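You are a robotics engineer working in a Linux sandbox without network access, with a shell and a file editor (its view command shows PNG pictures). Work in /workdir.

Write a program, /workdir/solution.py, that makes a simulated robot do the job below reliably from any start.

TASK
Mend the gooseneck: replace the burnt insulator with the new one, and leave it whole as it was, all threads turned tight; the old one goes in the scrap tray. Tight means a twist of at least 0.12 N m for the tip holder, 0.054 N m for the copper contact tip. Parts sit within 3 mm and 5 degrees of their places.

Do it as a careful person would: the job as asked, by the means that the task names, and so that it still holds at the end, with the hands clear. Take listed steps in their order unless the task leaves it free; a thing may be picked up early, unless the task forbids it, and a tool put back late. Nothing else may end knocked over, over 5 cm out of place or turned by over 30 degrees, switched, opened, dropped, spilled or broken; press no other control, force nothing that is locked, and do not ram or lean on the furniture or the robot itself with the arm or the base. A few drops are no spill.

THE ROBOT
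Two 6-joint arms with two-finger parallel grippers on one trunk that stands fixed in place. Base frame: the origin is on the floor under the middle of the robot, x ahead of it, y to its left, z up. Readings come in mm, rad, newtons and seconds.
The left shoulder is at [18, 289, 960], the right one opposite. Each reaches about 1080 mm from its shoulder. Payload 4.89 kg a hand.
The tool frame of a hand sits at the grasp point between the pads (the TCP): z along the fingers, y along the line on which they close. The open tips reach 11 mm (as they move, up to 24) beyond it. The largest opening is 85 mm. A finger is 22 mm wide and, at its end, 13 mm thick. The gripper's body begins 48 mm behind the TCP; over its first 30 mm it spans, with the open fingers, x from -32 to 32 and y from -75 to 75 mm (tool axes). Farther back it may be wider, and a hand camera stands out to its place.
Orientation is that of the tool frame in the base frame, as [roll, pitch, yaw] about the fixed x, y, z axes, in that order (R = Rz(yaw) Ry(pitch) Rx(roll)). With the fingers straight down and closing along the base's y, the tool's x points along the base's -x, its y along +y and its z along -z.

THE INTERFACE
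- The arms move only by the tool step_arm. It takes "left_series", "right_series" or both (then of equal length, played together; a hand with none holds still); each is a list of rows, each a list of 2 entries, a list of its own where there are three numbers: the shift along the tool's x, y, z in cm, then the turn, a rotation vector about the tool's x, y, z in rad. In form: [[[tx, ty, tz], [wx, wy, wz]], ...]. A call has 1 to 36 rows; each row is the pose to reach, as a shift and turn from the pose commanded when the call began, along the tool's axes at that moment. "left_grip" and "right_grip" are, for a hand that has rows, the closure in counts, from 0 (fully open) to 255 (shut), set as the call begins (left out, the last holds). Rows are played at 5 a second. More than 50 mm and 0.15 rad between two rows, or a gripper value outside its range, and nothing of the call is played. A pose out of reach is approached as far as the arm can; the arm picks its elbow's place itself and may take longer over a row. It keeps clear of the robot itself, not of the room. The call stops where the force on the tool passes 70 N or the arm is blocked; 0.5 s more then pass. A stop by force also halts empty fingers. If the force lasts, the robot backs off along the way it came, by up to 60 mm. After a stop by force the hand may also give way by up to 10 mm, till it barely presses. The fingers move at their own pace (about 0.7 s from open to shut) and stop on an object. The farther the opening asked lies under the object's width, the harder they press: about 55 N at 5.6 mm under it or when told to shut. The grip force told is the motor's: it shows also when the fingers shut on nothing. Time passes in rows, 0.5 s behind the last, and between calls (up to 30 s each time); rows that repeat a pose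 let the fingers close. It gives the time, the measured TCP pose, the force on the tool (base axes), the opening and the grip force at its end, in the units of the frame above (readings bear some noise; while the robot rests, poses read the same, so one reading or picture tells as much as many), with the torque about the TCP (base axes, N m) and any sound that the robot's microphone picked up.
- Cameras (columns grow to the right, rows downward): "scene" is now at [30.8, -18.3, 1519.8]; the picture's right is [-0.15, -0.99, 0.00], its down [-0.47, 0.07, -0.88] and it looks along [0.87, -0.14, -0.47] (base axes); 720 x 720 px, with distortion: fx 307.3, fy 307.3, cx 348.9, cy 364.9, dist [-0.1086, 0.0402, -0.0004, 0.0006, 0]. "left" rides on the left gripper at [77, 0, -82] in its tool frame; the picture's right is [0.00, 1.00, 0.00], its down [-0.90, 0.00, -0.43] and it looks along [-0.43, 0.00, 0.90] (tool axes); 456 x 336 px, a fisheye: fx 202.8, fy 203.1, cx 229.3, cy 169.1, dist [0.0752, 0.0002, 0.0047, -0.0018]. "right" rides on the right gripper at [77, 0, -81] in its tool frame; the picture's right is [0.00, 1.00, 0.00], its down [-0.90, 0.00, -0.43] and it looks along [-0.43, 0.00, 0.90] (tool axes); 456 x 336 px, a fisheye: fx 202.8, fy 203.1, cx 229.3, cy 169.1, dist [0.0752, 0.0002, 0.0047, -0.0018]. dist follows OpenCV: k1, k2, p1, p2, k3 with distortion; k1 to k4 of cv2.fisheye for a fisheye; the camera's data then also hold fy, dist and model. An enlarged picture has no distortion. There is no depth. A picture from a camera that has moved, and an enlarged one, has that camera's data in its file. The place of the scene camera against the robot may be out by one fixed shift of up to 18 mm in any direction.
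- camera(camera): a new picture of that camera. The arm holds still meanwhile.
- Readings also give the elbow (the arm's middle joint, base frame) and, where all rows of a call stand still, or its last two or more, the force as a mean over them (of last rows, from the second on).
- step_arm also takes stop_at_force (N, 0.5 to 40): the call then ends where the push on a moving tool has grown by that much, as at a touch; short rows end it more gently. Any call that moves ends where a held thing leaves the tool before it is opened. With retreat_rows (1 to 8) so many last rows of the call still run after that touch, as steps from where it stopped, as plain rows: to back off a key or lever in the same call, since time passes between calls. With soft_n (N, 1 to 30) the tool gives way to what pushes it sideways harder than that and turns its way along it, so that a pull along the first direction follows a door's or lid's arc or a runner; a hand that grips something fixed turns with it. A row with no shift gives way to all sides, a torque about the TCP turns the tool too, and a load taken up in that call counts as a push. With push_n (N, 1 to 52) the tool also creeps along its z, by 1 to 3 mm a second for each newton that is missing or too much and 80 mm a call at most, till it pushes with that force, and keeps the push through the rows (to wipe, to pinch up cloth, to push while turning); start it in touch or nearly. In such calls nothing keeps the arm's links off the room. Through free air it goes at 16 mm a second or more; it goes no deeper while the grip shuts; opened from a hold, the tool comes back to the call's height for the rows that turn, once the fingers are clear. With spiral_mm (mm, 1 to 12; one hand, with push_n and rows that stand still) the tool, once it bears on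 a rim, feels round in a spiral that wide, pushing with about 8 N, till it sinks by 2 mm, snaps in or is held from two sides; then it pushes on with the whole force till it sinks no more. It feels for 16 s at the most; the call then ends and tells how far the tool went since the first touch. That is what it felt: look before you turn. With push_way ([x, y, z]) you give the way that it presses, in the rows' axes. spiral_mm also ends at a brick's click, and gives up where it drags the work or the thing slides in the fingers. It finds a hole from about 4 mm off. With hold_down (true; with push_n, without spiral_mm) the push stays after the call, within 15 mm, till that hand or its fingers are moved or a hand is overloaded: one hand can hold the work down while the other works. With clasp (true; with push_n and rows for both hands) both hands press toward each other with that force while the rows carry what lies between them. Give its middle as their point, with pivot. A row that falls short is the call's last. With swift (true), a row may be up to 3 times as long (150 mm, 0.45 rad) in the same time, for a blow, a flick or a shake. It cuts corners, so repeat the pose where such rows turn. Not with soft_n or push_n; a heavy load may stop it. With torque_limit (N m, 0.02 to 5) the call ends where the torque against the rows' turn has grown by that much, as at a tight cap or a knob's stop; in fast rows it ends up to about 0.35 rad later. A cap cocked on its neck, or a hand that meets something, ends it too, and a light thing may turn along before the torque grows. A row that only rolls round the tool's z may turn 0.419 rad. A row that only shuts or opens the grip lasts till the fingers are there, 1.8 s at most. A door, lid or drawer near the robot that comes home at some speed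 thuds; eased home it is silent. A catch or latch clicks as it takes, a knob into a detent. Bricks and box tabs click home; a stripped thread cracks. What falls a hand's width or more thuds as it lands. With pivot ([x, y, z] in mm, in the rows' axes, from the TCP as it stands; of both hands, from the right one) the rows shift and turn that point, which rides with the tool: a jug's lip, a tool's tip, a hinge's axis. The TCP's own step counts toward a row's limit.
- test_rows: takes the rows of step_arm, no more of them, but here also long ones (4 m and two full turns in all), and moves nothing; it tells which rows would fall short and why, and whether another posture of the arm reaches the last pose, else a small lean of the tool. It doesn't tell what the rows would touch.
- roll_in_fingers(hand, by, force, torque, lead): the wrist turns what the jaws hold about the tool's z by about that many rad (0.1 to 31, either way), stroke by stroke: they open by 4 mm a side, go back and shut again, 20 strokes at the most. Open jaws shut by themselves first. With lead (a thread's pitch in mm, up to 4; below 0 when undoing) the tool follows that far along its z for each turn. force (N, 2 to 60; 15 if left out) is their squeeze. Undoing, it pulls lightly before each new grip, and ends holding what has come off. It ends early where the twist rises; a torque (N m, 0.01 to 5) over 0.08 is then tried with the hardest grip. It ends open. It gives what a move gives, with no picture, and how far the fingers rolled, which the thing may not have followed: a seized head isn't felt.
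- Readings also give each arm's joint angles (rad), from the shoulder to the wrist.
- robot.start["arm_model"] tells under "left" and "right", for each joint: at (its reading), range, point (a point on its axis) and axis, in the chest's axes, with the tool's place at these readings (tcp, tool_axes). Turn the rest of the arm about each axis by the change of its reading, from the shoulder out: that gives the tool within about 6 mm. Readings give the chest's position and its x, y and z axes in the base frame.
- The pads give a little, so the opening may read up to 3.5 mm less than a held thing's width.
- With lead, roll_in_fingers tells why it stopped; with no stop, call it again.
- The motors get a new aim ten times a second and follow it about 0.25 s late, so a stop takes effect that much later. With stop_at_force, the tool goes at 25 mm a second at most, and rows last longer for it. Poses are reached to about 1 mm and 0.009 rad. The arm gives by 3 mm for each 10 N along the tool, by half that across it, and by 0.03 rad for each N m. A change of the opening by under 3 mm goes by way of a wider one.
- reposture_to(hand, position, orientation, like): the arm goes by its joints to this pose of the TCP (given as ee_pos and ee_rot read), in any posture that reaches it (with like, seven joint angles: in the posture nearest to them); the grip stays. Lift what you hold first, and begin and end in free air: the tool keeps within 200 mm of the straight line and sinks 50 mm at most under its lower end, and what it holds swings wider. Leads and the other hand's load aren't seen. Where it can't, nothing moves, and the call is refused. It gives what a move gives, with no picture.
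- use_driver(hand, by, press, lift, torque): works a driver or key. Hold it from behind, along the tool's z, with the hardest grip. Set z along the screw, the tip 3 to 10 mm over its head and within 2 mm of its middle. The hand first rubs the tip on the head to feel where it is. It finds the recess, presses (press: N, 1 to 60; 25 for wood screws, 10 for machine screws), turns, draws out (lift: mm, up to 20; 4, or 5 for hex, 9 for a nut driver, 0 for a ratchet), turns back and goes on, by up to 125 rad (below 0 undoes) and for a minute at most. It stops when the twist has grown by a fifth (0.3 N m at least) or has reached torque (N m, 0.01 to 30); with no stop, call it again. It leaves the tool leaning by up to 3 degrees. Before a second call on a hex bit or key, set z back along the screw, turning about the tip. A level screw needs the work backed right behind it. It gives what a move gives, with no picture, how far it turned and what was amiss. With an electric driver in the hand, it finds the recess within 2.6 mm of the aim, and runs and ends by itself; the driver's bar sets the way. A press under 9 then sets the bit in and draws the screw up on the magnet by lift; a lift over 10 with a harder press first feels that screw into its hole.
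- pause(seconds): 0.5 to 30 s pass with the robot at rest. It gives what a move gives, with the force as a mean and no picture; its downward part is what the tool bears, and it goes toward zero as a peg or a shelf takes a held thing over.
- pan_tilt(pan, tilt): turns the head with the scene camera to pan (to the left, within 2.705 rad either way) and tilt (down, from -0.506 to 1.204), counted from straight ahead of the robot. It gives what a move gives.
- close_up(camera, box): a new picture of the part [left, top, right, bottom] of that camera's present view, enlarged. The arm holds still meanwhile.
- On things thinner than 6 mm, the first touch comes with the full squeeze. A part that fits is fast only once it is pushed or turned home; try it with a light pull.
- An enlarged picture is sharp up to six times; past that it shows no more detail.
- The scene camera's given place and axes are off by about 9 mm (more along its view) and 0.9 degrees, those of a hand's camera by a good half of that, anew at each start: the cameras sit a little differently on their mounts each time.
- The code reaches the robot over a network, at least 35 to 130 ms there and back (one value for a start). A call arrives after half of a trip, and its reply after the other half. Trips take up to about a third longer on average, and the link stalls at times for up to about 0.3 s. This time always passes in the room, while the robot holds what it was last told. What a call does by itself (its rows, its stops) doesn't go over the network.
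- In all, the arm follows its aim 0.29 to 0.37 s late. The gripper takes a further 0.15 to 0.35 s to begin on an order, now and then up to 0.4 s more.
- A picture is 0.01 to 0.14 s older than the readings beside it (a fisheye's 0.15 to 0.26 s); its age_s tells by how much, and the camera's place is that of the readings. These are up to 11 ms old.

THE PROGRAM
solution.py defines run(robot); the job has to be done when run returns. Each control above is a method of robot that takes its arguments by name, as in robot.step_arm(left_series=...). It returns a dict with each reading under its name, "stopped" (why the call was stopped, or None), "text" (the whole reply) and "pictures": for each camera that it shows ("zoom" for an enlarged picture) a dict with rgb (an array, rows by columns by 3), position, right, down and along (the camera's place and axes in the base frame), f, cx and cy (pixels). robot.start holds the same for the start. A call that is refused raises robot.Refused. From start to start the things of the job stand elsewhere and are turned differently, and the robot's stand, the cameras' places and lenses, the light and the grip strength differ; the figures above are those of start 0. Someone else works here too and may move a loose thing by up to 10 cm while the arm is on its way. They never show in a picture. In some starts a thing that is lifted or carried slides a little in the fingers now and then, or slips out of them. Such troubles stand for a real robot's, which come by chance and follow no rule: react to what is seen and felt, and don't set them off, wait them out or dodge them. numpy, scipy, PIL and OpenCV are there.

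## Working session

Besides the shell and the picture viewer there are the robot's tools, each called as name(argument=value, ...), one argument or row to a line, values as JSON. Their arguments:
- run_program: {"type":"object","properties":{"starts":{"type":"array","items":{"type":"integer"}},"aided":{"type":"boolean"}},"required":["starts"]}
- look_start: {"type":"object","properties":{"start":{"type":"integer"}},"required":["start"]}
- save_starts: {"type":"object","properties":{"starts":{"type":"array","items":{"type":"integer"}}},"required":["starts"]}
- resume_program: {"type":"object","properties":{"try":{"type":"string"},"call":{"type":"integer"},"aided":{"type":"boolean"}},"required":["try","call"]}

Start 0 reads:
t: 0.0
left_ee_pos: [547.2, 122.0, 1139.4]
left_ee_rot: [-3.141, 0.0, -3.142]
left_force: [-0.5, -0.8, 0.4]
left_torque: [-0.01, 0.01, 0.02]
left_opening: 85.3
left_gripper_force: 0.1
left_joint angles: [0.311, 0.148, 0.0, 1.419, 1.567, 1.571, 0.311]
left_elbow: [117.9, 391.9, 1381.1]
right_ee_pos: [499.0, -254.9, 1183.6]
right_ee_rot: [3.141, 0.0, 3.142]
right_force: [-0.1, 0.3, 0.8]
right_torque: [0.0, 0.0, 0.0]
right_opening: 85.2
right_gripper_force: 0.0
right_joint angles: [0.07, -0.094, 0.0, 1.555, 1.463, 1.571, 0.07]
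right_elbow: [22.3, -414.8, 1380.5]
chest position: [0.0, 0.1, 960.0]
chest axes: [[1.0, -0.0004, 0.0], [0.0004, 1.0, 0.0], [0.0, 0.0, 1.0]]
head pan, tilt: [-0.155, 0.494]
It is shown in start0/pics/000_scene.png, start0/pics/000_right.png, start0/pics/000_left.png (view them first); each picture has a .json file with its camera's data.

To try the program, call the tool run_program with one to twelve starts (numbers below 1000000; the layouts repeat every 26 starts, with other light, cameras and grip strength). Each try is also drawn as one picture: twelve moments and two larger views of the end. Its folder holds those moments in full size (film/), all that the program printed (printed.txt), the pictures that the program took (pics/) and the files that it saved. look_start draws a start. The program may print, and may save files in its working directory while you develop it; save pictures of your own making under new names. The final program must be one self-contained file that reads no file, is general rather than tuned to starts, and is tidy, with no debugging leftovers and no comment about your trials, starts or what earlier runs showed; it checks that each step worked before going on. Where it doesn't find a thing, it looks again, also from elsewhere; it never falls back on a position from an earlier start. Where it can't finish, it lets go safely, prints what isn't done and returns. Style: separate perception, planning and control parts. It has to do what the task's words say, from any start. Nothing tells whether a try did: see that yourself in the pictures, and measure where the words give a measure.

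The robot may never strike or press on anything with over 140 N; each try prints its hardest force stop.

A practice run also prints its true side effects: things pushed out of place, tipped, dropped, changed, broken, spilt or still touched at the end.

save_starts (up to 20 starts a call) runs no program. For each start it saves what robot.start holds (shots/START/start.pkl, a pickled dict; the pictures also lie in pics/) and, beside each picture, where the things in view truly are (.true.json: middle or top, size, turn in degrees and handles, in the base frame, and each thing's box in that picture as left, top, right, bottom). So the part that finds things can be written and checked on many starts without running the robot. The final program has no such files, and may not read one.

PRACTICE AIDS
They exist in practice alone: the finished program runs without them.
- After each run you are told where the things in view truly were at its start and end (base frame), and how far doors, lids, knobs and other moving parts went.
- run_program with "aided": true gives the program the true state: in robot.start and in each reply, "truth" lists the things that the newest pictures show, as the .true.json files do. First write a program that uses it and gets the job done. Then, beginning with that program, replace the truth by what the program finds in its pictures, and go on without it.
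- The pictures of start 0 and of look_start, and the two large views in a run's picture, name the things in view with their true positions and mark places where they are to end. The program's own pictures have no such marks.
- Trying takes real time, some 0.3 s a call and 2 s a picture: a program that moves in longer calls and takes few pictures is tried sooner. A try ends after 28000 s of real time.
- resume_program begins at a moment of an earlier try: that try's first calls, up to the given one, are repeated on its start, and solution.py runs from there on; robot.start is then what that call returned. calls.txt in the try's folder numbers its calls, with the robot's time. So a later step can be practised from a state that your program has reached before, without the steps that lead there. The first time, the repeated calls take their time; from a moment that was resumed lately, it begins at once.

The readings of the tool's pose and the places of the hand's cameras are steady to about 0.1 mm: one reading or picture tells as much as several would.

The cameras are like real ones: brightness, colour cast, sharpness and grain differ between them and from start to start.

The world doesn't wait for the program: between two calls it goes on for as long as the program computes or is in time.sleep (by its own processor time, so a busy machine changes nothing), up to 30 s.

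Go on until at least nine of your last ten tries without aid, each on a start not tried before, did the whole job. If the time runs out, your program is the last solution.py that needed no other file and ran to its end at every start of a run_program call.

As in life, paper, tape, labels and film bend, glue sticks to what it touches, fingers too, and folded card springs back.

```bash
cd /workdir; ls -laR . | head -60; cat start0/pics/*.json; nproc; free -g; python3 -c "import cv2, scipy, numpy; print(cv2.__version__, scipy.__version__, numpy.__version__)"
```

```text
.:
total 16
drwxr-xr-x  4 agent agent 4096 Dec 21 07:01 .
drwxr-xr-x 22 root  root  4096 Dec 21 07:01 ..
drwxr-xr-x  2 agent agent 4096 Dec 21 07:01 pics
drwxr-xr-x  3 agent agent 4096 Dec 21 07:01 start0

./pics:
total 8
drwxr-xr-x 2 agent agent 4096 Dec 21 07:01 .
drwxr-xr-x 4 agent agent 4096 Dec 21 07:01 ..

./start0:
total 12
drwxr-xr-x 3 agent agent 4096 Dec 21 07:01 .
drwxr-xr-x 4 agent agent 4096 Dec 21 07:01 ..
drwxr-xr-x 2 agent agent 4096 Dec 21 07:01 pics

./start0/pics:
total 980
drwxr-xr-x 2 agent agent   4096 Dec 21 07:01 .
drwxr-xr-x 3 agent agent   4096 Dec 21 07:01 ..
-rw-r--r-- 1 agent agent    271 Jan  1  1970 000_left.json
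-rw-r--r-- 1 agent agent 202515 Jan  1  1970 000_left.png
-rw-r--r-- 1 agent agent    272 Jan  1  1970 000_right.json
-rw-r--r-- 1 agent agent 191038 Jan  1  1970 000_right.png
-rw-r--r-- 1 agent agent    272 Jan  1  1970 000_scene.json
-rw-r--r-- 1 agent agent 585148 Jan  1  1970 000_scene.png
{"position": [470.5, 121.7, 1219.9], "right": [0.0007, 1.0, -0.0008], "down": [0.9028, -0.0003, 0.4301], "along": [0.4301, -0.0011, -0.9028], "f": 202.8, "cx": 229.3, "cy": 169.1, "fy": 203.1, "dist": [0.0752, 0.0002, 0.0047, -0.0018], "model": "fisheye", "age_s": 0.218}{"position": [422.7, -255.2, 1265.0], "right": [0.0011, 1.0, -0.0004], "down": [0.9029, -0.0009, 0.4299], "along": [0.4299, -0.0007, -0.9029], "f": 202.8, "cx": 229.3, "cy": 169.1, "fy": 203.1, "dist": [0.0752, 0.0002, 0.0047, -0.0018], "model": "fisheye", "age_s": 0.225}{"position": [30.8, -18.3, 1519.8], "right": [-0.1549, -0.9879, 0.0], "down": [-0.468, 0.0734, -0.8807], "along": [0.87, -0.1365, -0.4737], "f": 307.3, "cx": 348.9, "cy": 364.9, "fy": 307.3, "dist": [-0.1086, 0.0402, -0.0004, 0.0006, 0], "model": "radial", "age_s": 0.038}2
               total        used        free      shared  buff/cache   available
Mem:               3           0           3           0           0           3
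Swap:              0           0           0
4.12.0 1.16.1 2.3.5
```

View /workdir/start0/pics/000_scene.png

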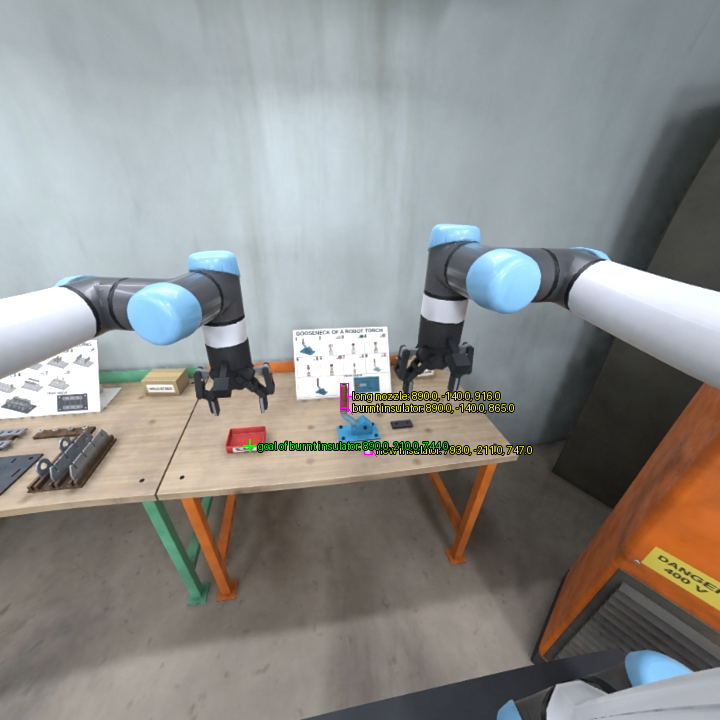

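View /workdir/start0/pics/000_right.png

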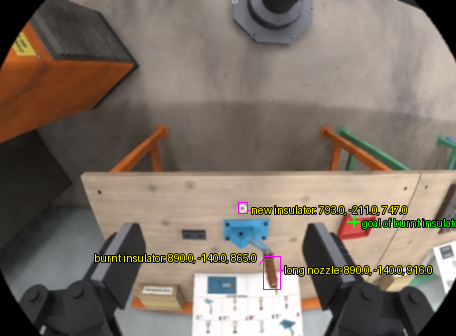

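View /workdir/start0/pics/000_left.png

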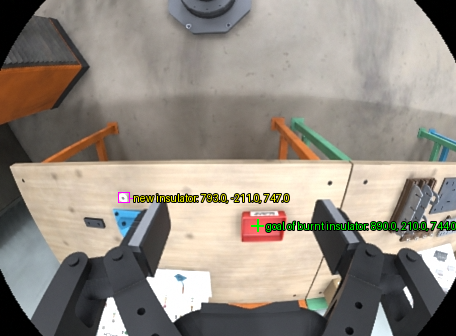

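```bash
cd /workdir; cat > solution.py <<'EOF'
import numpy as np, json
def run(robot):
    s=robot.start
    print({k:v for k,v in s.items() if k not in('pictures',)})
    r=robot.close_up(camera='scene', box=[285,315,400,410])
    print(r['text'])
    print({k:v for k,v in r['pictures']['zoom'].items() if k!='rgb'}, r['pictures']['zoom']['rgb'].shape)
    r=robot.close_up(camera='scene', box=[310,370,430,470])
    r=robot.close_up(camera='right', box=[170,190,310,300])
    print(r['text'])
    print({k:v for k,v in r['pictures']['zoom'].items() if k!='rgb'}, r['pictures']['zoom']['rgb'].shape)
    print(dir(robot))
EOF
```

```text
(no output)
```

run_program(
  starts=[0],
  aided=true,
)

```text
start 0: the program ran to its end; ended at 0 s after 3 calls; force stops 0; side effects: none; picture: runs/001_start0/film.png
truly, at the start (base frame, mm): new insulator middle [793.0, -211.0, 747.0], turned -23.0 degrees; long nozzle middle [890.0, -140.0, 916.0], turned -90.0 degrees; burnt insulator middle [890.0, -140.0, 865.0], turned -90.0 degrees; neck scrap top [890.0, 210.0, 744.0], turned -90.0 degrees
truly, at the end (base frame, mm): new insulator middle [793.0, -211.0, 747.0], turned -23.0 degrees; copper contact tip middle [890.0, -140.0, 940.0], turned -90.0 degrees; long nozzle middle [890.0, -140.0, 916.0], turned -90.0 degrees; burnt insulator middle [890.0, -140.0, 865.0], turned -90.0 degrees; neck scrap top [890.0, 210.0, 744.0], turned -90.0 degrees
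.148, 0.0, 1.41948, 1.56783, 1.57062, 0.31102], 'range': [[-2.96706, 2.96706], [-1.65806, 1.95477], [0.0, 0.0], [0.03491, 2.86234], [-1.15192, 4.76475], [-2.96706, 2.96706], [-3.05433, 3.05433]], 'point': [[60.0, 420.0, 0.0], [17.7, 288.6, 0.0], [17.7, 288.6, 0.0], [117.5, 394.1, 420.4], [490.7, 274.0, 421.6], [451.8, 153.2, 421.6], [547.0, 122.5, 321.7]], 'axis': [[0.0, 0.0, -1.0], [0.3063, 0.9519, 0.0], [0.0, 0.0, 0.0], [0.3063, 0.9519, 0.0], [-0.3063, -0.9519, 0.0], [0.9519, -0.3063, 0.0003], [-0.0003, 0.0003, 1.0]], 'slides': [False, False, False, False, False, False, False], 'tcp': [547.0, 122.4, 179.6], 'tool_axes': [[-1.0, 0.0003, -0.0003], [0.0003, 1.0, -0.0003], [0.0003, -0.0003, -1.0]]}, 'right': {'at': [0.07016, -0.0939, 0.0, 1.55596, 1.46206, 1.5708, 0.07069], 'range': [[-2.96706, 2.96706], [-1.65806, 1.95477], [0.0, 0.0], [0.03491, 2.86234], [-1.15192, 4.76475], [-2.96706, 2.96706], [-3.05433, 3.05433]], 'point': [[60.0, -420.0, 0.0], [50.3, -282.3, 0.0], [50.3, -282.3, 0.0], [19.7, -415.8, 423.1], [408.5, -388.5, 465.7], [399.6, -261.8, 465.7], [499.3, -254.8, 365.7]], 'axis': [[0.0, 0.0, 1.0], [-0.0701, 0.9975, 0.0], [0.0, 0.0, 0.0], [-0.0701, 0.9975, 0.0], [0.0701, -0.9975, 0.0], [-0.9975, -0.0701, 0.0], [0.0, 0.0001, -1.0]], 'slides': [False, False, False, False, False, False, False], 'tcp': [499.3, -254.8, 223.6], 'tool_axes': [[-1.0, 0.0004, 0.0], [0.0004, 1.0, 0.0001], [0.0, 0.0001, -1.0]]}}}
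6.22 times; it has an f, cx and cy of its own
{'position': array([  30.8,  -18.3, 1519.8]), 'right': array([-0.1546, -0.988 ,  0.    ]), 'down': array([-0.468 ,  0.0732, -0.8807]), 'along': array([ 0.8701, -0.1361, -0.4737]), 'f': 1911.7, 'cx': 400.2, 'cy': 375.1, 'age_s': 0.051} (720, 720, 3)
2.79 times; it has an f, cx and cy of its own
{'position': array([ 422.9, -254.9, 1264.9]), 'right': array([ 8.e-04,  1.e+00, -2.e-04]), 'down': array([ 9.029e-01, -6.000e-04,  4.298e-01]), 'along': array([ 4.298e-01, -5.000e-04, -9.029e-01]), 'f': 566.6, 'cx': 190.4, 'cy': -16.2, 'age_s': 0.231} (456, 456, 3)
['Refused', '__class__', '__delattr__', '__dict__', '__dir__', '__doc__', '__eq__', '__firstlineno__', '__format__', '__ge__', '__getattr__', '__getattribute__', '__getstate__', '__gt__', '__hash__', '__init__', '__init_subclass__', '__le__', '__lt__', '__module__', '__ne__', '__new__', '__reduce__', '__reduce_ex__', '__repr__', '__setattr__', '__sizeof__', '__static_attributes__', '__str__', '__subclasshook__', '__weakref__', '_answer', '_n', 'start']
```

save_starts(
  starts=[0,1,2,3,4,5,6,7,8,9,10,11,12],
)

```text
shots/0: start.pkl, pics/000_scene.true.json, pics/000_right.true.json, pics/000_left.true.json
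shots/1: start.pkl, pics/000_scene.true.json, pics/000_right.true.json, pics/000_left.true.json
shots/2: start.pkl, pics/000_scene.true.json, pics/000_right.true.json, pics/000_left.true.json
shots/3: start.pkl, pics/000_scene.true.json, pics/000_right.true.json, pics/000_left.true.json
shots/4: start.pkl, pics/000_scene.true.json, pics/000_right.true.json, pics/000_left.true.json
shots/5: start.pkl, pics/000_scene.true.json, pics/000_right.true.json, pics/000_left.true.json
shots/6: start.pkl, pics/000_scene.true.json, pics/000_right.true.json, pics/000_left.true.json
shots/7: start.pkl, pics/000_scene.true.json, pics/000_right.true.json, pics/000_left.true.json
shots/8: start.pkl, pics/000_scene.true.json, pics/000_right.true.json, pics/000_left.true.json
shots/9: start.pkl, pics/000_scene.true.json, pics/000_right.true.json, pics/000_left.true.json
shots/10: start.pkl, pics/000_scene.true.json, pics/000_right.true.json, pics/000_left.true.json
shots/11: start.pkl, pics/000_scene.true.json, pics/000_right.true.json, pics/000_left.true.json
shots/12: start.pkl, pics/000_scene.true.json, pics/000_right.true.json, pics/000_left.true.json
```

```bash
cd /workdir; ls -R runs/001_start0; cat runs/001_start0/printed.txt | cut -c1-3000; cat shots/0/pics/000_scene.true.json
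```

```text
runs/001_start0:
calls.txt
film
film.png
pics
printed.txt
solution.py

runs/001_start0/film:
00_0s.png
01_0s.png
02_0s.png
03_0s.png
04_0s.png
05_0s.png
06_0s.png
07_0s.png
08_0s.png
09_0s.png
10_0s.png
11_0s.png

runs/001_start0/pics:
000_left.json
000_left.png
000_right.json
000_right.png
000_scene.json
000_scene.png
001_zoom.json
001_zoom.png
002_zoom.json
002_zoom.png
003_zoom.json
003_zoom.png
{'stopped': None, 'text': 't: 0.0\nleft_ee_pos: [547.2, 122.0, 1139.4]\nleft_ee_rot: [-3.141, 0.0, -3.142]\nleft_force: [-0.5, -0.8, 0.4]\nleft_torque: [-0.01, 0.01, 0.02]\nleft_opening: 85.3\nleft_gripper_force: 0.1\nleft_joint angles: [0.311, 0.148, 0.0, 1.419, 1.567, 1.571, 0.311]\nleft_elbow: [117.9, 391.9, 1381.1]\nright_ee_pos: [499.0, -254.9, 1183.6]\nright_ee_rot: [3.141, 0.0, 3.142]\nright_force: [-0.1, 0.3, 0.8]\nright_torque: [0.0, 0.0, 0.0]\nright_opening: 85.2\nright_gripper_force: 0.0\nright_joint angles: [0.07, -0.094, 0.0, 1.555, 1.463, 1.571, 0.07]\nright_elbow: [22.3, -414.8, 1380.5]\nchest position: [0.0, 0.1, 960.0]\nchest axes: [[1.0, -0.0004, 0.0], [0.0004, 1.0, 0.0], [0.0, 0.0, 1.0]]\nhead pan, tilt: [-0.155, 0.494]', 't': 0.0, 'left_ee_pos': [547.2, 122.0, 1139.4], 'left_ee_rot': [-3.141, 0.0, -3.142], 'left_force': [-0.5, -0.8, 0.4], 'left_torque': [-0.01, 0.01, 0.02], 'left_opening': 85.3, 'left_gripper_force': 0.1, 'left_joint angles': [0.311, 0.148, 0.0, 1.419, 1.567, 1.571, 0.311], 'left_elbow': [117.9, 391.9, 1381.1], 'right_ee_pos': [499.0, -254.9, 1183.6], 'right_ee_rot': [3.141, 0.0, 3.142], 'right_force': [-0.1, 0.3, 0.8], 'right_torque': [0.0, 0.0, 0.0], 'right_opening': 85.2, 'right_gripper_force': 0.0, 'right_joint angles': [0.07, -0.094, 0.0, 1.555, 1.463, 1.571, 0.07], 'right_elbow': [22.3, -414.8, 1380.5], 'chest position':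 [0.0, 0.1, 960.0], 'chest axes': [[1.0, -0.0004, 0.0], [0.0004, 1.0, 0.0], [0.0, 0.0, 1.0]], 'head pan, tilt': [-0.155, 0.494], 'truth': [{'name': 'new insulator', 'centre': [793.0, -211.0, 747.0], 'size': [28.0, 27.0, 14.0], 'yaw': -23.0, 'tilt': 0, 'foot_top_z': [740.0, 754.0]}, {'name': 'long nozzle', 'centre': [890.0, -140.0, 916.0], 'size': [27.0, 26.0, 88.0], 'yaw': -90.0, 'tilt': 0, 'foot_top_z': [872.0, 960.0]}, {'name': 'burnt insulator', 'centre': [890.0, -140.0, 865.0], 'size': [28.0, 27.0, 14.0], 'yaw': -90.0, 'tilt': 0, 'foot_top_z': [858.0, 872.0]}, {'name': 'neck scrap', 'top': [890.0, 210.0, 744.0], 'size': [124.0, 94.0], 'yaw': -90.0}], 'arm_model': {'left': {'at': [0.31137, 0.148, 0.0, 1.41948, 1.56783, 1.57062, 0.31102], 'range': [[-2.96706, 2.96706], [-1.65806, 1.95477], [0.0, 0.0], [0.03491, 2.86234], [-1.15192, 4.76475], [-2.96706, 2.96706], [-3.05433, 3.05433]], 'point': [[60.0, 420.0, 0.0], [17.7, 288.6, 0.0], [17.7, 288.6, 0.0], [117.5, 394.1, 420.4], [490.7, 274.0, 421.6], [451.8, 153.2, 421.6], [547.0, 122.5, 321.7]], 'axis': [[0.0, 0.0, -1.0], [0.3063, 0.9519, 0.0], [0.0, 0.0, 0.0], [0.3063, 0.9519, 0.0], [-0.3063, -0.9519, 0.0], [0.9519, -0.3063, 0.0003], [-0.0003, 0.0003, 1.0]], 'slides': [False, False, False, False, False, False, False], 'tcp': [547.0, 122.4, 179.6], 'tool_axes': [[-1.0, 0.0003, -0.0003], [0.0003, 1.0, -0.0003], [0.0003, -0.0003, -1.0]]}, 'right': {'at': [0.07016, -0.0939, 0.0, 1.55596, 1.46206, 1.5708, 0.07069], 'range': [[-2.96706, 2.96706], [-1.65806, 1.95477], [0.0, 0.0], [0.03491, 2.86234], [-1.15192, 4.76475], [-2.96706, 2.96706], [-3
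6.22 times; it has an f, cx and cy of its own
{'position': array([  30.8,  -18.3, 1519.8]), 'right': array([-0.1546, -0.988 ,  0.    ]), 'down': array([-0.468 ,  0.0732, -0.8807]), 'along': array([ 0.8701, -0.1361, -0.4737]), 'f': 1911.7, 'cx': 400.2, 'cy': 375.1, 'age_s': 0.051} (720, 720, 3)
2.79 times; it has an f, cx and cy of its own
{'position': array([ 422.9, -254.9, 1264.9]), 'right': array([ 8.e-04,  1.e+00, -2.e-04]), 'down': array([ 9.029e-01, -6.000e-04,  4.298e-01]), 'along': array([ 4.298e-01, -5.000e-04, -9.029e-01]), 'f': 566.6, 'cx': 190.4, 'cy': -16.2, 'age_s': 0.231} (456, 456, 3)
['Refused', '__class__', '__delattr__', '__dict__', '__dir__', '__doc__', '__eq__', '__firstlineno__', '__format__', '__ge__', '__getattr__', '__getattribute__', '__getstate__', '__gt__', '__hash__', '__init__', '__init_subclass__', '__le__', '__lt__', '__module__', '__ne__', '__new__', '__reduce__', '__reduce_ex__', '__repr__', '__setattr__', '__sizeof__', '__static_attributes__', '__str__', '__subclasshook__', '__weakref__', '_answer', '_n', 'start']
{"time_s": 0.0, "things": [{"name": "new insulator", "centre": [793.0, -211.0, 747.0], "size": [28.0, 27.0, 14.0], "yaw": -23.0, "tilt": 0, "foot_top_z": [740.0, 754.0], "box": [364, 445, 372, 454]}, {"name": "long nozzle", "centre": [890.0, -140.0, 916.0], "size": [27.0, 26.0, 88.0], "yaw": -90.0, "tilt": 0, "foot_top_z": [872.0, 960.0], "box": [340, 383, 348, 408]}, {"name": "burnt insulator", "centre": [890.0, -140.0, 865.0], "size": [28.0, 27.0, 14.0], "yaw": -90.0, "tilt": 0, "foot_top_z": [858.0, 872.0], "box": [340, 407, 348, 411]}, {"name": "neck scrap", "top": [890.0, 210.0, 744.0], "size": [124.0, 94.0], "yaw": -90.0}]}
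```

View /workdir/runs/001_start0/pics/001_zoom.png

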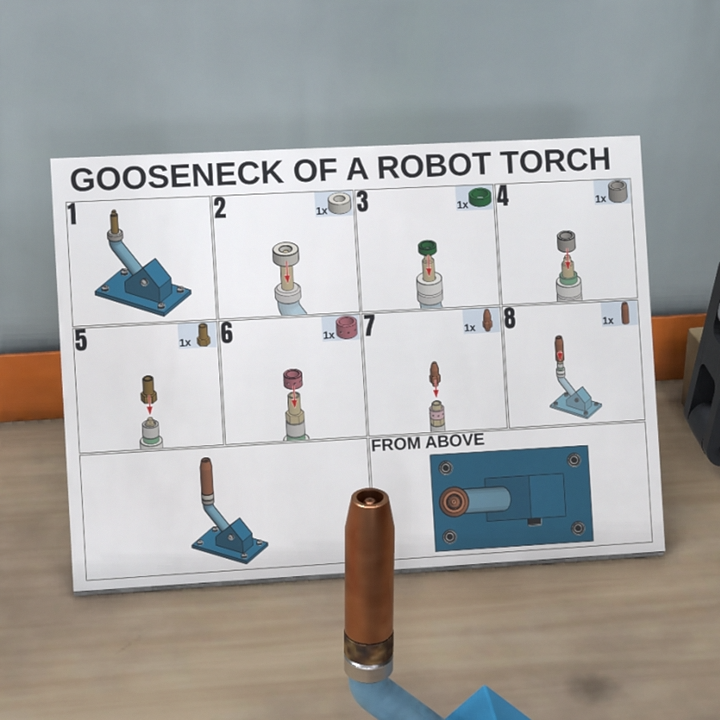

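View /workdir/runs/001_start0/pics/002_zoom.png

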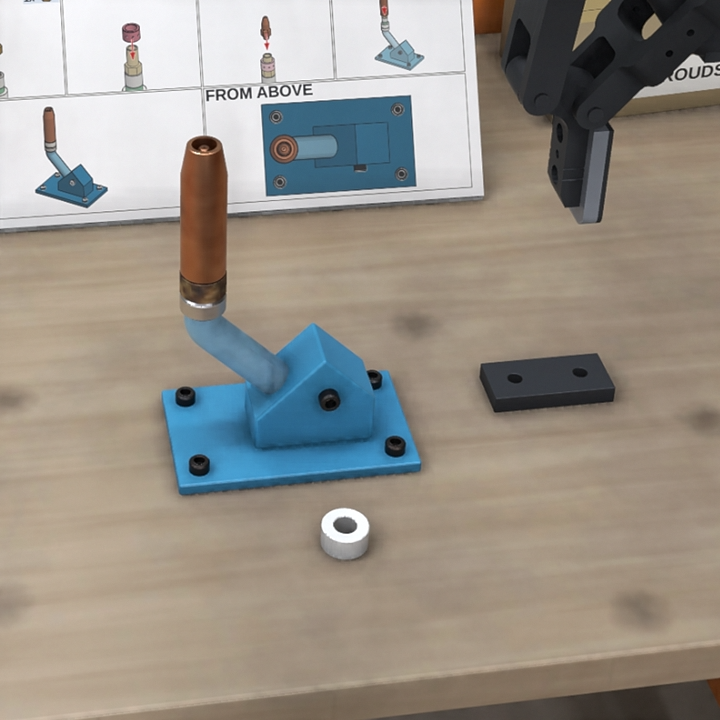

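View /workdir/runs/001_start0/pics/003_zoom.png

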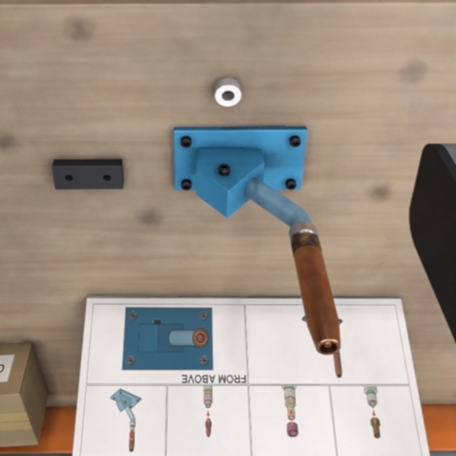

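View /workdir/runs/001_start0/film.png

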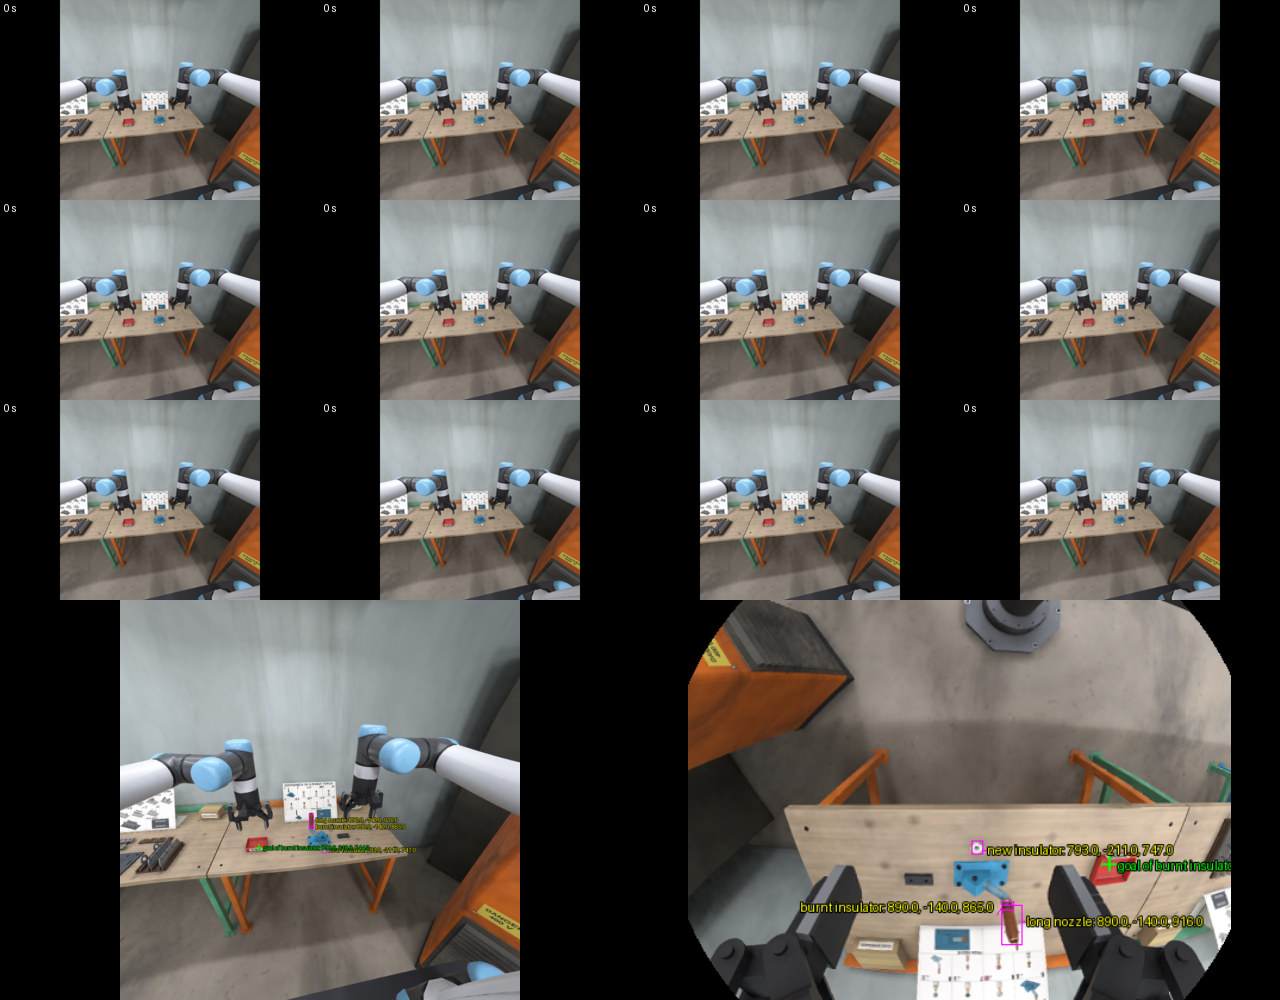

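```bash
cd /workdir; cat > /tmp/a.py <<'EOF'
import pickle, json, numpy as np
from PIL import Image
ims=[]
for s in range(13):
    d=pickle.load(open(f'shots/{s}/start.pkl','rb'))
    print(s, d['left_ee_pos'], d['right_ee_pos'], d['left_ee_rot'], d['right_ee_rot'], d['head pan, tilt'], d['chest position'], d['pictures']['scene']['position'])
    seen={}
    for c in('scene','left','right'):
        for t in json.load(open(f'shots/{s}/pics/000_{c}.true.json'))['things']:
            seen[t['name']]=t
    for t in seen.values(): print('    ',t['name'],t.get('centre',t.get('top')),t['size'],t['yaw'])
    ims.append(Image.fromarray(d['pictures']['scene']['rgb']).crop((140,240,580,560)))
W=Image.new('RGB',(440*4,320*3))
for i,im in enumerate(ims[1:]): W.paste(im,(i%4*440,i//4*320))
W.save('/tmp/m.png')
print(d.keys())
print(d['arm_model'])
EOF
python3 /tmp/a.py
```

```text
0 [547.2, 122.0, 1139.4] [499.0, -254.9, 1183.6] [-3.141, 0.0, -3.142] [3.141, 0.0, 3.142] [-0.155, 0.494] [0.0, 0.1, 960.0] [  30.8  -18.3 1519.8]
     new insulator [793.0, -211.0, 747.0] [28.0, 27.0, 14.0] -23.0
     long nozzle [890.0, -140.0, 916.0] [27.0, 26.0, 88.0] -90.0
     burnt insulator [890.0, -140.0, 865.0] [28.0, 27.0, 14.0] -90.0
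     neck scrap [890.0, 210.0, 744.0] [124.0, 94.0] -90.0
1 [372.6, 108.6, 1238.0] [470.7, -304.9, 1163.8] [3.142, 0.0, -3.141] [3.142, 0.002, 3.141] [0.084, 0.649] [0.1, 0.1, 960.2] [  24.9    9.3 1501.8]
     new insulator [840.0, -123.0, 747.0] [28.0, 27.0, 14.0] 68.0
     long nozzle [790.0, -190.0, 916.0] [27.0, 26.0, 88.0] -90.0
     burnt insulator [790.0, -190.0, 865.0] [28.0, 27.0, 14.0] -90.0
     neck scrap [790.0, 160.0, 744.0] [124.0, 94.0] -90.0
2 [532.1, 176.0, 1170.0] [488.0, -274.9, 1215.7] [-3.141, 0.0, 3.142] [3.141, 0.001, 3.14] [-0.023, 0.712] [-0.2, 0.1, 960.2] [  21.7   -2.4 1495. ]
     new insulator [759.0, -380.0, 747.0] [28.0, 27.0, 14.0] -120.0
     long nozzle [790.0, -40.0, 916.0] [27.0, 26.0, 88.0] -90.0
     burnt insulator [790.0, -40.0, 865.0] [28.0, 27.0, 14.0] -90.0
     neck scrap [790.0, 310.0, 744.0] [124.0, 94.0] -90.0
3 [453.2, 140.0, 1208.4] [465.8, -311.8, 1225.3] [3.142, 0.0, -3.141] [-3.141, 0.0, 3.141] [-0.028, 0.682] [-0.3, -0.0, 960.0] [  23.4   -3.  1498.1]
     new insulator [775.0, -255.0, 747.0] [28.0, 27.0, 14.0] -144.0
     long nozzle [890.0, -140.0, 916.0] [27.0, 26.0, 88.0] -90.0
     burnt insulator [890.0, -140.0, 865.0] [28.0, 27.0, 14.0] -90.0
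     neck scrap [890.0, 210.0, 744.0] [124.0, 94.0] -90.0
4 [519.6, 210.3, 1182.1] [603.8, -311.9, 1136.1] [3.141, 0.0, -3.141] [-3.141, 0.0, -3.142] [0.188, 0.639] [0.1, 0.2, 959.8] [  23.9   20.9 1503.1]
     new insulator [792.0, -41.0, 747.0] [28.0, 27.0, 14.0] -138.0
     long nozzle [790.0, -90.0, 916.0] [27.0, 26.0, 88.0] -90.0
     burnt insulator [790.0, -90.0, 865.0] [28.0, 27.0, 14.0] -90.0
     neck scrap [790.0, 260.0, 744.0] [124.0, 94.0] -90.0
     tip block [810.0, -320.0, 746.0] [80.0, 36.0, 12.0] -90.0
5 [468.3, 74.6, 1190.3] [609.9, -318.6, 1136.9] [-3.142, 0.0, 3.141] [3.141, 0.0, -3.142] [0.037, 0.578] [0.2, -0.1, 959.9] [  28.8    4.1 1510. ]
     new insulator [823.0, -459.0, 747.0] [28.0, 27.0, 14.0] 156.0
     long nozzle [840.0, -140.0, 916.0] [27.0, 26.0, 88.0] -90.0
     burnt insulator [840.0, -140.0, 865.0] [28.0, 27.0, 14.0] -90.0
     neck scrap [840.0, 210.0, 744.0] [124.0, 94.0] -90.0
6 [383.7, 58.7, 1204.0] [491.7, -375.7, 1206.2] [3.141, 0.0, -3.141] [-3.138, 0.002, 3.141] [0.026, 0.702] [0.0, -0.1, 960.0] [  22.4    2.9 1496.1]
     new insulator [791.0, -217.0, 747.0] [28.0, 27.0, 14.0] 117.0
     long nozzle [890.0, -190.0, 916.0] [27.0, 26.0, 88.0] -90.0
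     burnt insulator [890.0, -190.0, 865.0] [28.0, 27.0, 14.0] -90.0
     neck scrap [890.0, 160.0, 744.0] [124.0, 94.0] -90.0
7 [451.7, 144.8, 1230.0] [505.9, -241.3, 1205.4] [3.141, 0.0, -3.141] [-3.142, 0.0, -3.141] [-0.089, 0.724] [0.0, 0.1, 959.9] [  20.7   -9.5 1493.8]
     new insulator [735.0, -316.0, 747.0] [28.0, 27.0, 14.0] 139.0
     long nozzle [840.0, -140.0, 916.0] [27.0, 26.0, 88.0] -90.0
     burnt insulator [840.0, -140.0, 865.0] [28.0, 27.0, 14.0] -90.0
     neck scrap [840.0, 210.0, 744.0] [124.0, 94.0] -90.0
8 [523.7, 199.8, 1163.0] [455.9, -326.0, 1245.0] [3.142, 0.0, 3.142] [3.141, 0.0, -3.142] [0.096, 0.691] [-0.1, 0.1, 959.9] [  22.4   10.5 1497.2]
     new insulator [632.0, -195.0, 747.0] [28.0, 27.0, 14.0] 7.0
     long nozzle [790.0, -140.0, 916.0] [27.0, 26.0, 88.0] -90.0
     burnt insulator [790.0, -140.0, 865.0] [28.0, 27.0, 14.0] -90.0
     neck scrap [790.0, 210.0, 744.0] [124.0, 94.0] -90.0
9 [534.8, 168.2, 1178.2] [531.9, -373.0, 1163.9] [-3.141, 0.0, 3.141] [-3.141, 0.0, -3.142] [-0.152, 0.763] [-0.0, -0.1, 959.9] [  17.4  -15.9 1489.6]
     new insulator [800.0, -356.0, 747.0] [28.0, 27.0, 14.0] -107.0
     long nozzle [790.0, -40.0, 916.0] [27.0, 26.0, 88.0] -90.0
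     burnt insulator [790.0, -40.0, 865.0] [28.0, 27.0, 14.0] -90.0
     neck scrap [769.0, 58.0, 744.0] [124.0, 94.0] -164.0
10 [380.9, 72.0, 1213.2] [498.6, -256.0, 1240.2] [3.141, 0.0, 3.142] [-3.141, 0.0, 3.141] [-0.01, 0.572] [0.2, -0.1, 959.9] [ 2.9100e+01 -1.2000e+00  1.5106e+03]
     new insulator [886.0, -143.0, 747.0] [28.0, 27.0, 14.0] -80.0
     long nozzle [840.0, -190.0, 916.0] [27.0, 26.0, 88.0] -90.0
     burnt insulator [840.0, -190.0, 865.0] [28.0, 27.0, 14.0] -90.0
     neck scrap [840.0, 160.0, 744.0] [124.0, 94.0] -90.0
11 [379.7, 79.7, 1236.8] [485.4, -280.0, 1227.1] [3.141, 0.0, -3.142] [3.141, 0.0, -3.142] [-0.124, 0.677] [-0.1, 0.2, 960.0] [  22.9  -13.5 1498.9]
     new insulator [788.0, -367.0, 747.0] [28.0, 27.0, 14.0] -147.0
     long nozzle [840.0, -190.0, 916.0] [27.0, 26.0, 88.0] -90.0
     burnt insulator [840.0, -190.0, 865.0] [28.0, 27.0, 14.0] -90.0
     neck scrap [840.0, 160.0, 744.0] [124.0, 94.0] -90.0
12 [522.8, 202.1, 1190.3] [547.4, -328.7, 1204.6] [-3.142, 0.0, 3.141] [3.141, 0.0, 3.141] [0.01, 0.663] [-0.0, -0.2, 960.0] [2.4600e+01 1.2000e+00 1.5004e+03]
     new insulator [871.0, -140.0, 747.0] [28.0, 27.0, 14.0] 150.0
     long nozzle [790.0, -90.0, 916.0] [27.0, 26.0, 88.0] -90.0
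     burnt insulator [790.0, -90.0, 865.0] [28.0, 27.0, 14.0] -90.0
     neck scrap [790.0, 260.0, 744.0] [124.0, 94.0] -90.0
dict_keys(['stopped', 'text', 't', 'left_ee_pos', 'left_ee_rot', 'left_force', 'left_torque', 'left_opening', 'left_gripper_force', 'left_joint angles', 'left_elbow', 'right_ee_pos', 'right_ee_rot', 'right_force', 'right_torque', 'right_opening', 'right_gripper_force', 'right_joint angles', 'right_elbow', 'chest position', 'chest axes', 'head pan, tilt', 'pictures', 'arm_model'])
{'left': {'at': [0.17488, 0.01082, 0.0, 1.43902, 1.44985, 1.5708, 0.17488], 'range': [[-2.96706, 2.96706], [-1.65806, 1.95477], [0.0, 0.0], [0.03491, 2.86234], [-1.15192, 4.76475], [-2.96706, 2.96706], [-3.05433, 3.05433]], 'point': [[60.0, 420.0, 0.0], [36.0, 284.1, 0.0], [36.0, 284.1, 0.0], [63.3, 412.3, 425.0], [446.5, 344.6, 472.3], [424.4, 219.5, 472.3], [522.9, 202.1, 372.3]], 'axis': [[0.0, 0.0, -1.0], [0.174, 0.9847, 0.0], [0.0, 0.0, 0.0], [0.174, 0.9847, 0.0], [-0.174, -0.9847, 0.0], [0.9847, -0.174, -0.0001], [0.0001, 0.0001, 1.0]], 'slides': [False, False, False, False, False, False, False], 'tcp': [522.8, 202.1, 230.2], 'tool_axes': [[-1.0, 0.0, 0.0001], [0.0, 1.0, -0.0001], [-0.0001, -0.0001, -1.0]]}, 'right': {'at': [-0.08884, -0.02269, 0.0, 1.43518, 1.41249, 1.5708, -0.08884], 'range': [[-2.96706, 2.96706], [-1.65806, 1.95477], [0.0, 0.0], [0.03491, 2.86234], [-1.15192, 4.76475], [-2.96706, 2.96706], [-3.05433, 3.05433]], 'point': [[60.0, -420.0, 0.0], [72.3, -282.5, 0.0], [72.3, -282.5, 0.0], [51.0, -412.2, 424.9], [436.6, -446.6, 486.7], [447.9, -320.1, 486.7], [547.5, -328.9, 386.6]], 'axis': [[0.0, 0.0, 1.0], [0.0888, 0.996, 0.0], [0.0, 0.0, 0.0], [0.0888, 0.996, 0.0], [-0.0888, -0.996, 0.0], [-0.996, 0.0888, 0.0001], [-0.0001, 0.0, -1.0]], 'slides': [False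, False, False, False, False, False, False], 'tcp': [547.5, -328.9, 244.6], 'tool_axes': [[-1.0, 0.0, 0.0001], [0.0, 1.0, 0.0], [-0.0001, 0.0, -1.0]]}}
```

View /tmp/m.png

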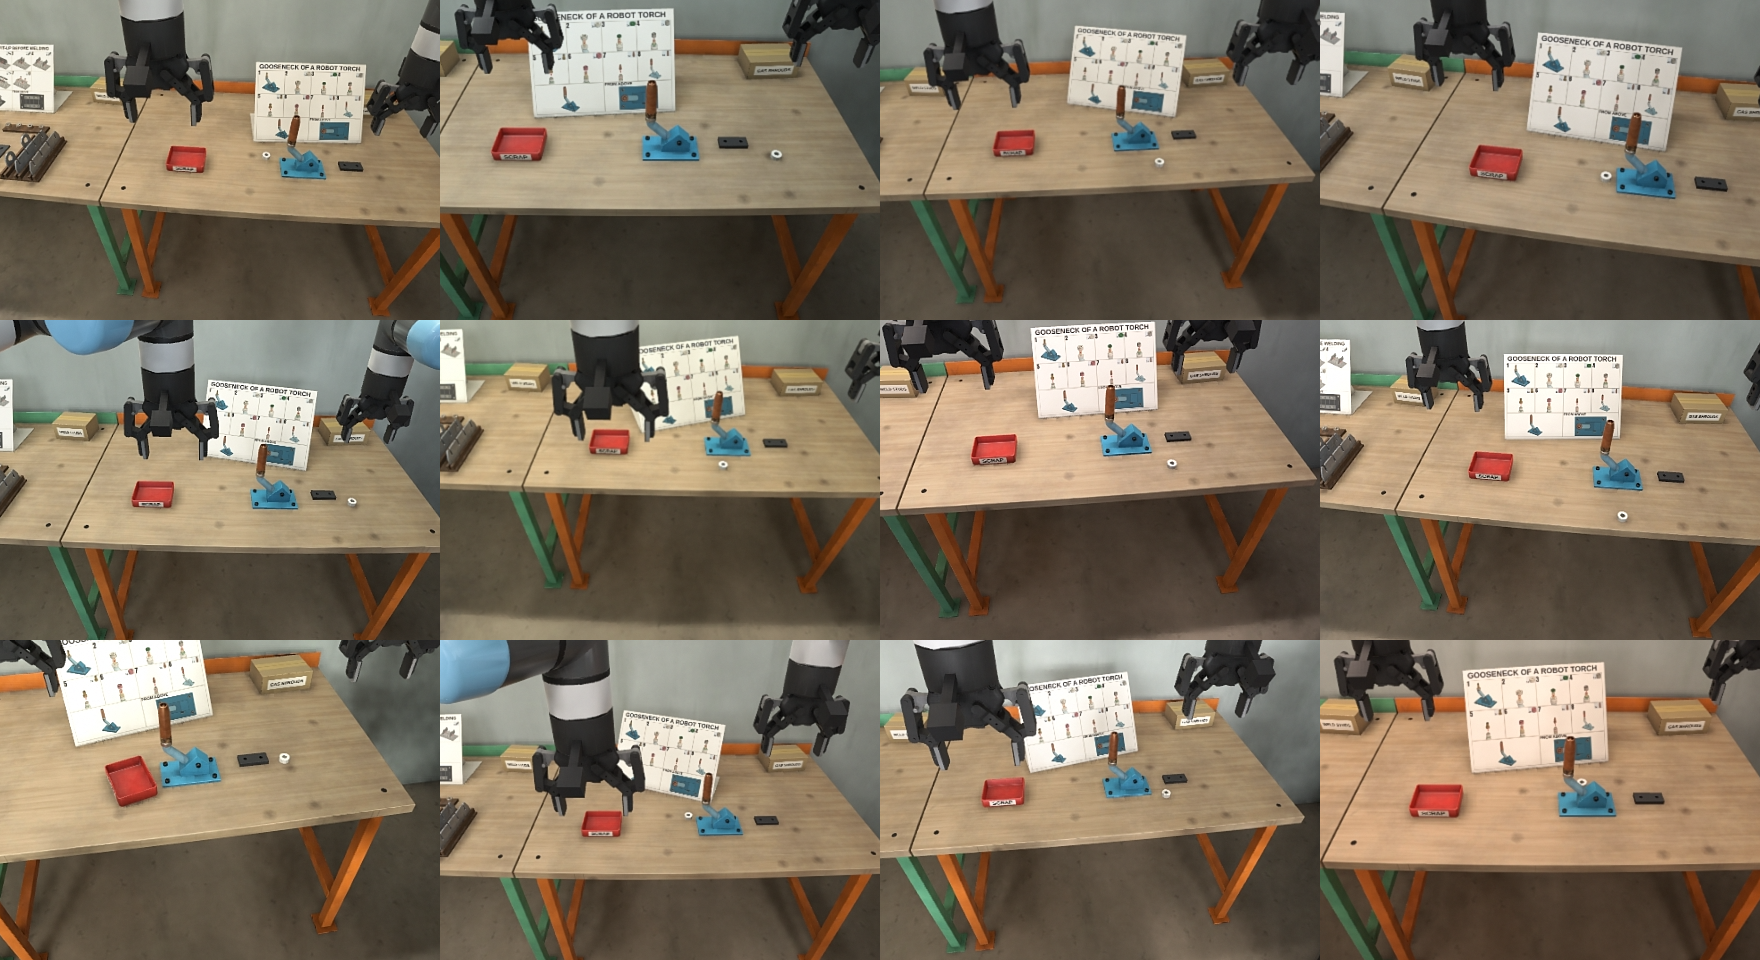

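save_starts(
  starts=[13,14,15,16,17,18,19,20,21,22,23,24,25,26,27,35],
)

```text
shots/13: start.pkl, pics/000_scene.true.json, pics/000_right.true.json, pics/000_left.true.json
shots/14: start.pkl, pics/000_scene.true.json, pics/000_right.true.json, pics/000_left.true.json
shots/15: start.pkl, pics/000_scene.true.json, pics/000_right.true.json, pics/000_left.true.json
shots/16: start.pkl, pics/000_scene.true.json, pics/000_right.true.json, pics/000_left.true.json
shots/17: start.pkl, pics/000_scene.true.json, pics/000_right.true.json, pics/000_left.true.json
shots/18: start.pkl, pics/000_scene.true.json, pics/000_right.true.json, pics/000_left.true.json
shots/19: start.pkl, pics/000_scene.true.json, pics/000_right.true.json, pics/000_left.true.json
shots/20: start.pkl, pics/000_scene.true.json, pics/000_right.true.json, pics/000_left.true.json
shots/21: start.pkl, pics/000_scene.true.json, pics/000_right.true.json, pics/000_left.true.json
shots/22: start.pkl, pics/000_scene.true.json, pics/000_right.true.json, pics/000_left.true.json
shots/23: start.pkl, pics/000_scene.true.json, pics/000_right.true.json, pics/000_left.true.json
shots/24: start.pkl, pics/000_scene.true.json, pics/000_right.true.json, pics/000_left.true.json
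shots/25: start.pkl, pics/000_scene.true.json, pics/000_right.true.json, pics/000_left.true.json
shots/26: start.pkl, pics/000_scene.true.json, pics/000_right.true.json, pics/000_left.true.json
shots/27: start.pkl, pics/000_scene.true.json, pics/000_right.true.json, pics/000_left.true.json
shots/35: start.pkl, pics/000_scene.true.json, pics/000_right.true.json, pics/000_left.true.json
```

```bash
cd /workdir; cat > /tmp/a.py <<'EOF'
import pickle, json, numpy as np
from PIL import Image
ims=[]
for s in list(range(13,28))+[35]:
    d=pickle.load(open(f'shots/{s}/start.pkl','rb'))
    seen={}
    for c in('scene','left','right'):
        for t in json.load(open(f'shots/{s}/pics/000_{c}.true.json'))['things']:
            seen[t['name']]=t
    print(s, d['left_ee_pos'], d['right_ee_pos'], [(t['name'][:7],t.get('centre',t.get('top')),t['yaw']) for t in seen.values() if 'burnt' not in t['name']])
    ims.append(Image.fromarray(d['pictures']['scene']['rgb']).crop((140,260,580,520)))
W=Image.new('RGB',(440*4,260*4))
for i,im in enumerate(ims): W.paste(im,(i%4*440,i//4*260))
W.save('/tmp/m.png')
EOF
python3 /tmp/a.py
```

```text
13 [603.0, 240.9, 1137.6] [507.5, -238.2, 1206.3] [('new ins', [856.0, 21.0, 747.0], -76.0), ('long no', [840.0, -40.0, 916.0], -90.0), ('neck sc', [840.0, 310.0, 744.0], -90.0)]
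14 [443.9, 166.7, 1227.7] [511.3, -229.7, 1150.6] [('new ins', [773.0, -101.0, 747.0], -100.0), ('long no', [790.0, -140.0, 916.0], -90.0), ('neck sc', [790.0, 210.0, 744.0], -90.0)]
15 [513.3, 225.1, 1186.3] [437.0, -184.4, 1224.5] [('new ins', [639.0, -199.0, 747.0], -20.0), ('long no', [790.0, -90.0, 916.0], -90.0), ('neck sc', [790.0, 260.0, 744.0], -90.0)]
16 [443.7, 166.2, 1242.5] [435.3, -188.4, 1243.7] [('new ins', [657.0, -121.0, 747.0], -121.0), ('long no', [790.0, -40.0, 916.0], -90.0), ('neck sc', [790.0, 310.0, 744.0], -90.0)]
17 [498.0, 257.0, 1223.6] [444.7, -163.5, 1241.8] [('new ins', [749.0, -178.0, 747.0], 179.0), ('long no', [840.0, -40.0, 916.0], -90.0), ('neck sc', [840.0, 310.0, 744.0], -90.0)]
18 [374.8, 100.6, 1235.2] [556.7, -417.1, 1176.3] [('new ins', [768.0, -332.0, 747.0], -16.0), ('long no', [840.0, -190.0, 916.0], -90.0), ('neck sc', [840.0, 160.0, 744.0], -90.0)]
19 [464.7, 93.9, 1196.5] [530.1, -386.4, 1159.2] [('new ins', [999.0, -301.0, 747.0], 36.0), ('long no', [890.0, -190.0, 916.0], -90.0), ('neck sc', [890.0, 160.0, 744.0], -90.0)]
20 [469.3, 67.2, 1171.1] [549.5, -328.5, 1151.6] [('new ins', [646.0, -447.0, 747.0], -28.0), ('long no', [790.0, -190.0, 916.0], -90.0), ('neck sc', [790.0, 160.0, 744.0], -90.0)]
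21 [461.4, 110.0, 1209.1] [556.8, -388.4, 1172.0] [('new ins', [784.0, -422.0, 747.0], 40.0), ('long no', [840.0, -190.0, 916.0], -90.0), ('neck sc', [840.0, 160.0, 744.0], -90.0)]
22 [451.0, 146.4, 1195.0] [437.6, -183.5, 1238.8] [('new ins', [705.0, -147.0, 747.0], 79.0), ('long no', [840.0, -40.0, 916.0], -90.0), ('neck sc', [840.0, 310.0, 744.0], -90.0)]
23 [529.1, 185.8, 1190.7] [505.2, -243.1, 1216.1] [('new ins', [801.0, -371.0, 747.0], -87.0), ('long no', [840.0, -90.0, 916.0], -90.0), ('neck sc', [840.0, 260.0, 744.0], -90.0)]
24 [448.6, 153.6, 1234.2] [444.9, -164.4, 1243.8] [('new ins', [717.0, -296.0, 747.0], 7.0), ('long no', [790.0, -40.0, 916.0], -90.0), ('neck sc', [790.0, 310.0, 744.0], -90.0)]
25 [526.8, 191.9, 1192.7] [449.6, -334.8, 1151.3] [('new ins', [661.0, -292.0, 747.0], -135.0), ('long no', [790.0, -140.0, 916.0], -90.0), ('neck sc', [790.0, 210.0, 744.0], -90.0)]
26 [518.9, 211.9, 1199.0] [567.4, -260.7, 1181.0] [('new ins', [793.0, -211.0, 747.0], -23.0), ('long no', [890.0, -140.0, 916.0], -90.0), ('neck sc', [890.0, 210.0, 744.0], -90.0)]
27 [457.9, 123.5, 1192.1] [567.3, -389.8, 1146.2] [('new ins', [840.0, -123.0, 747.0], 68.0), ('long no', [790.0, -190.0, 916.0], -90.0), ('neck sc', [790.0, 160.0, 744.0], -90.0)]
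35 [379.3, 82.4, 1219.5] [504.8, -243.4, 1233.1] [('new ins', [800.0, -356.0, 747.0], -107.0), ('long no', [790.0, -40.0, 916.0], -90.0), ('neck sc', [769.0, 58.0, 744.0], -164.0)]
```

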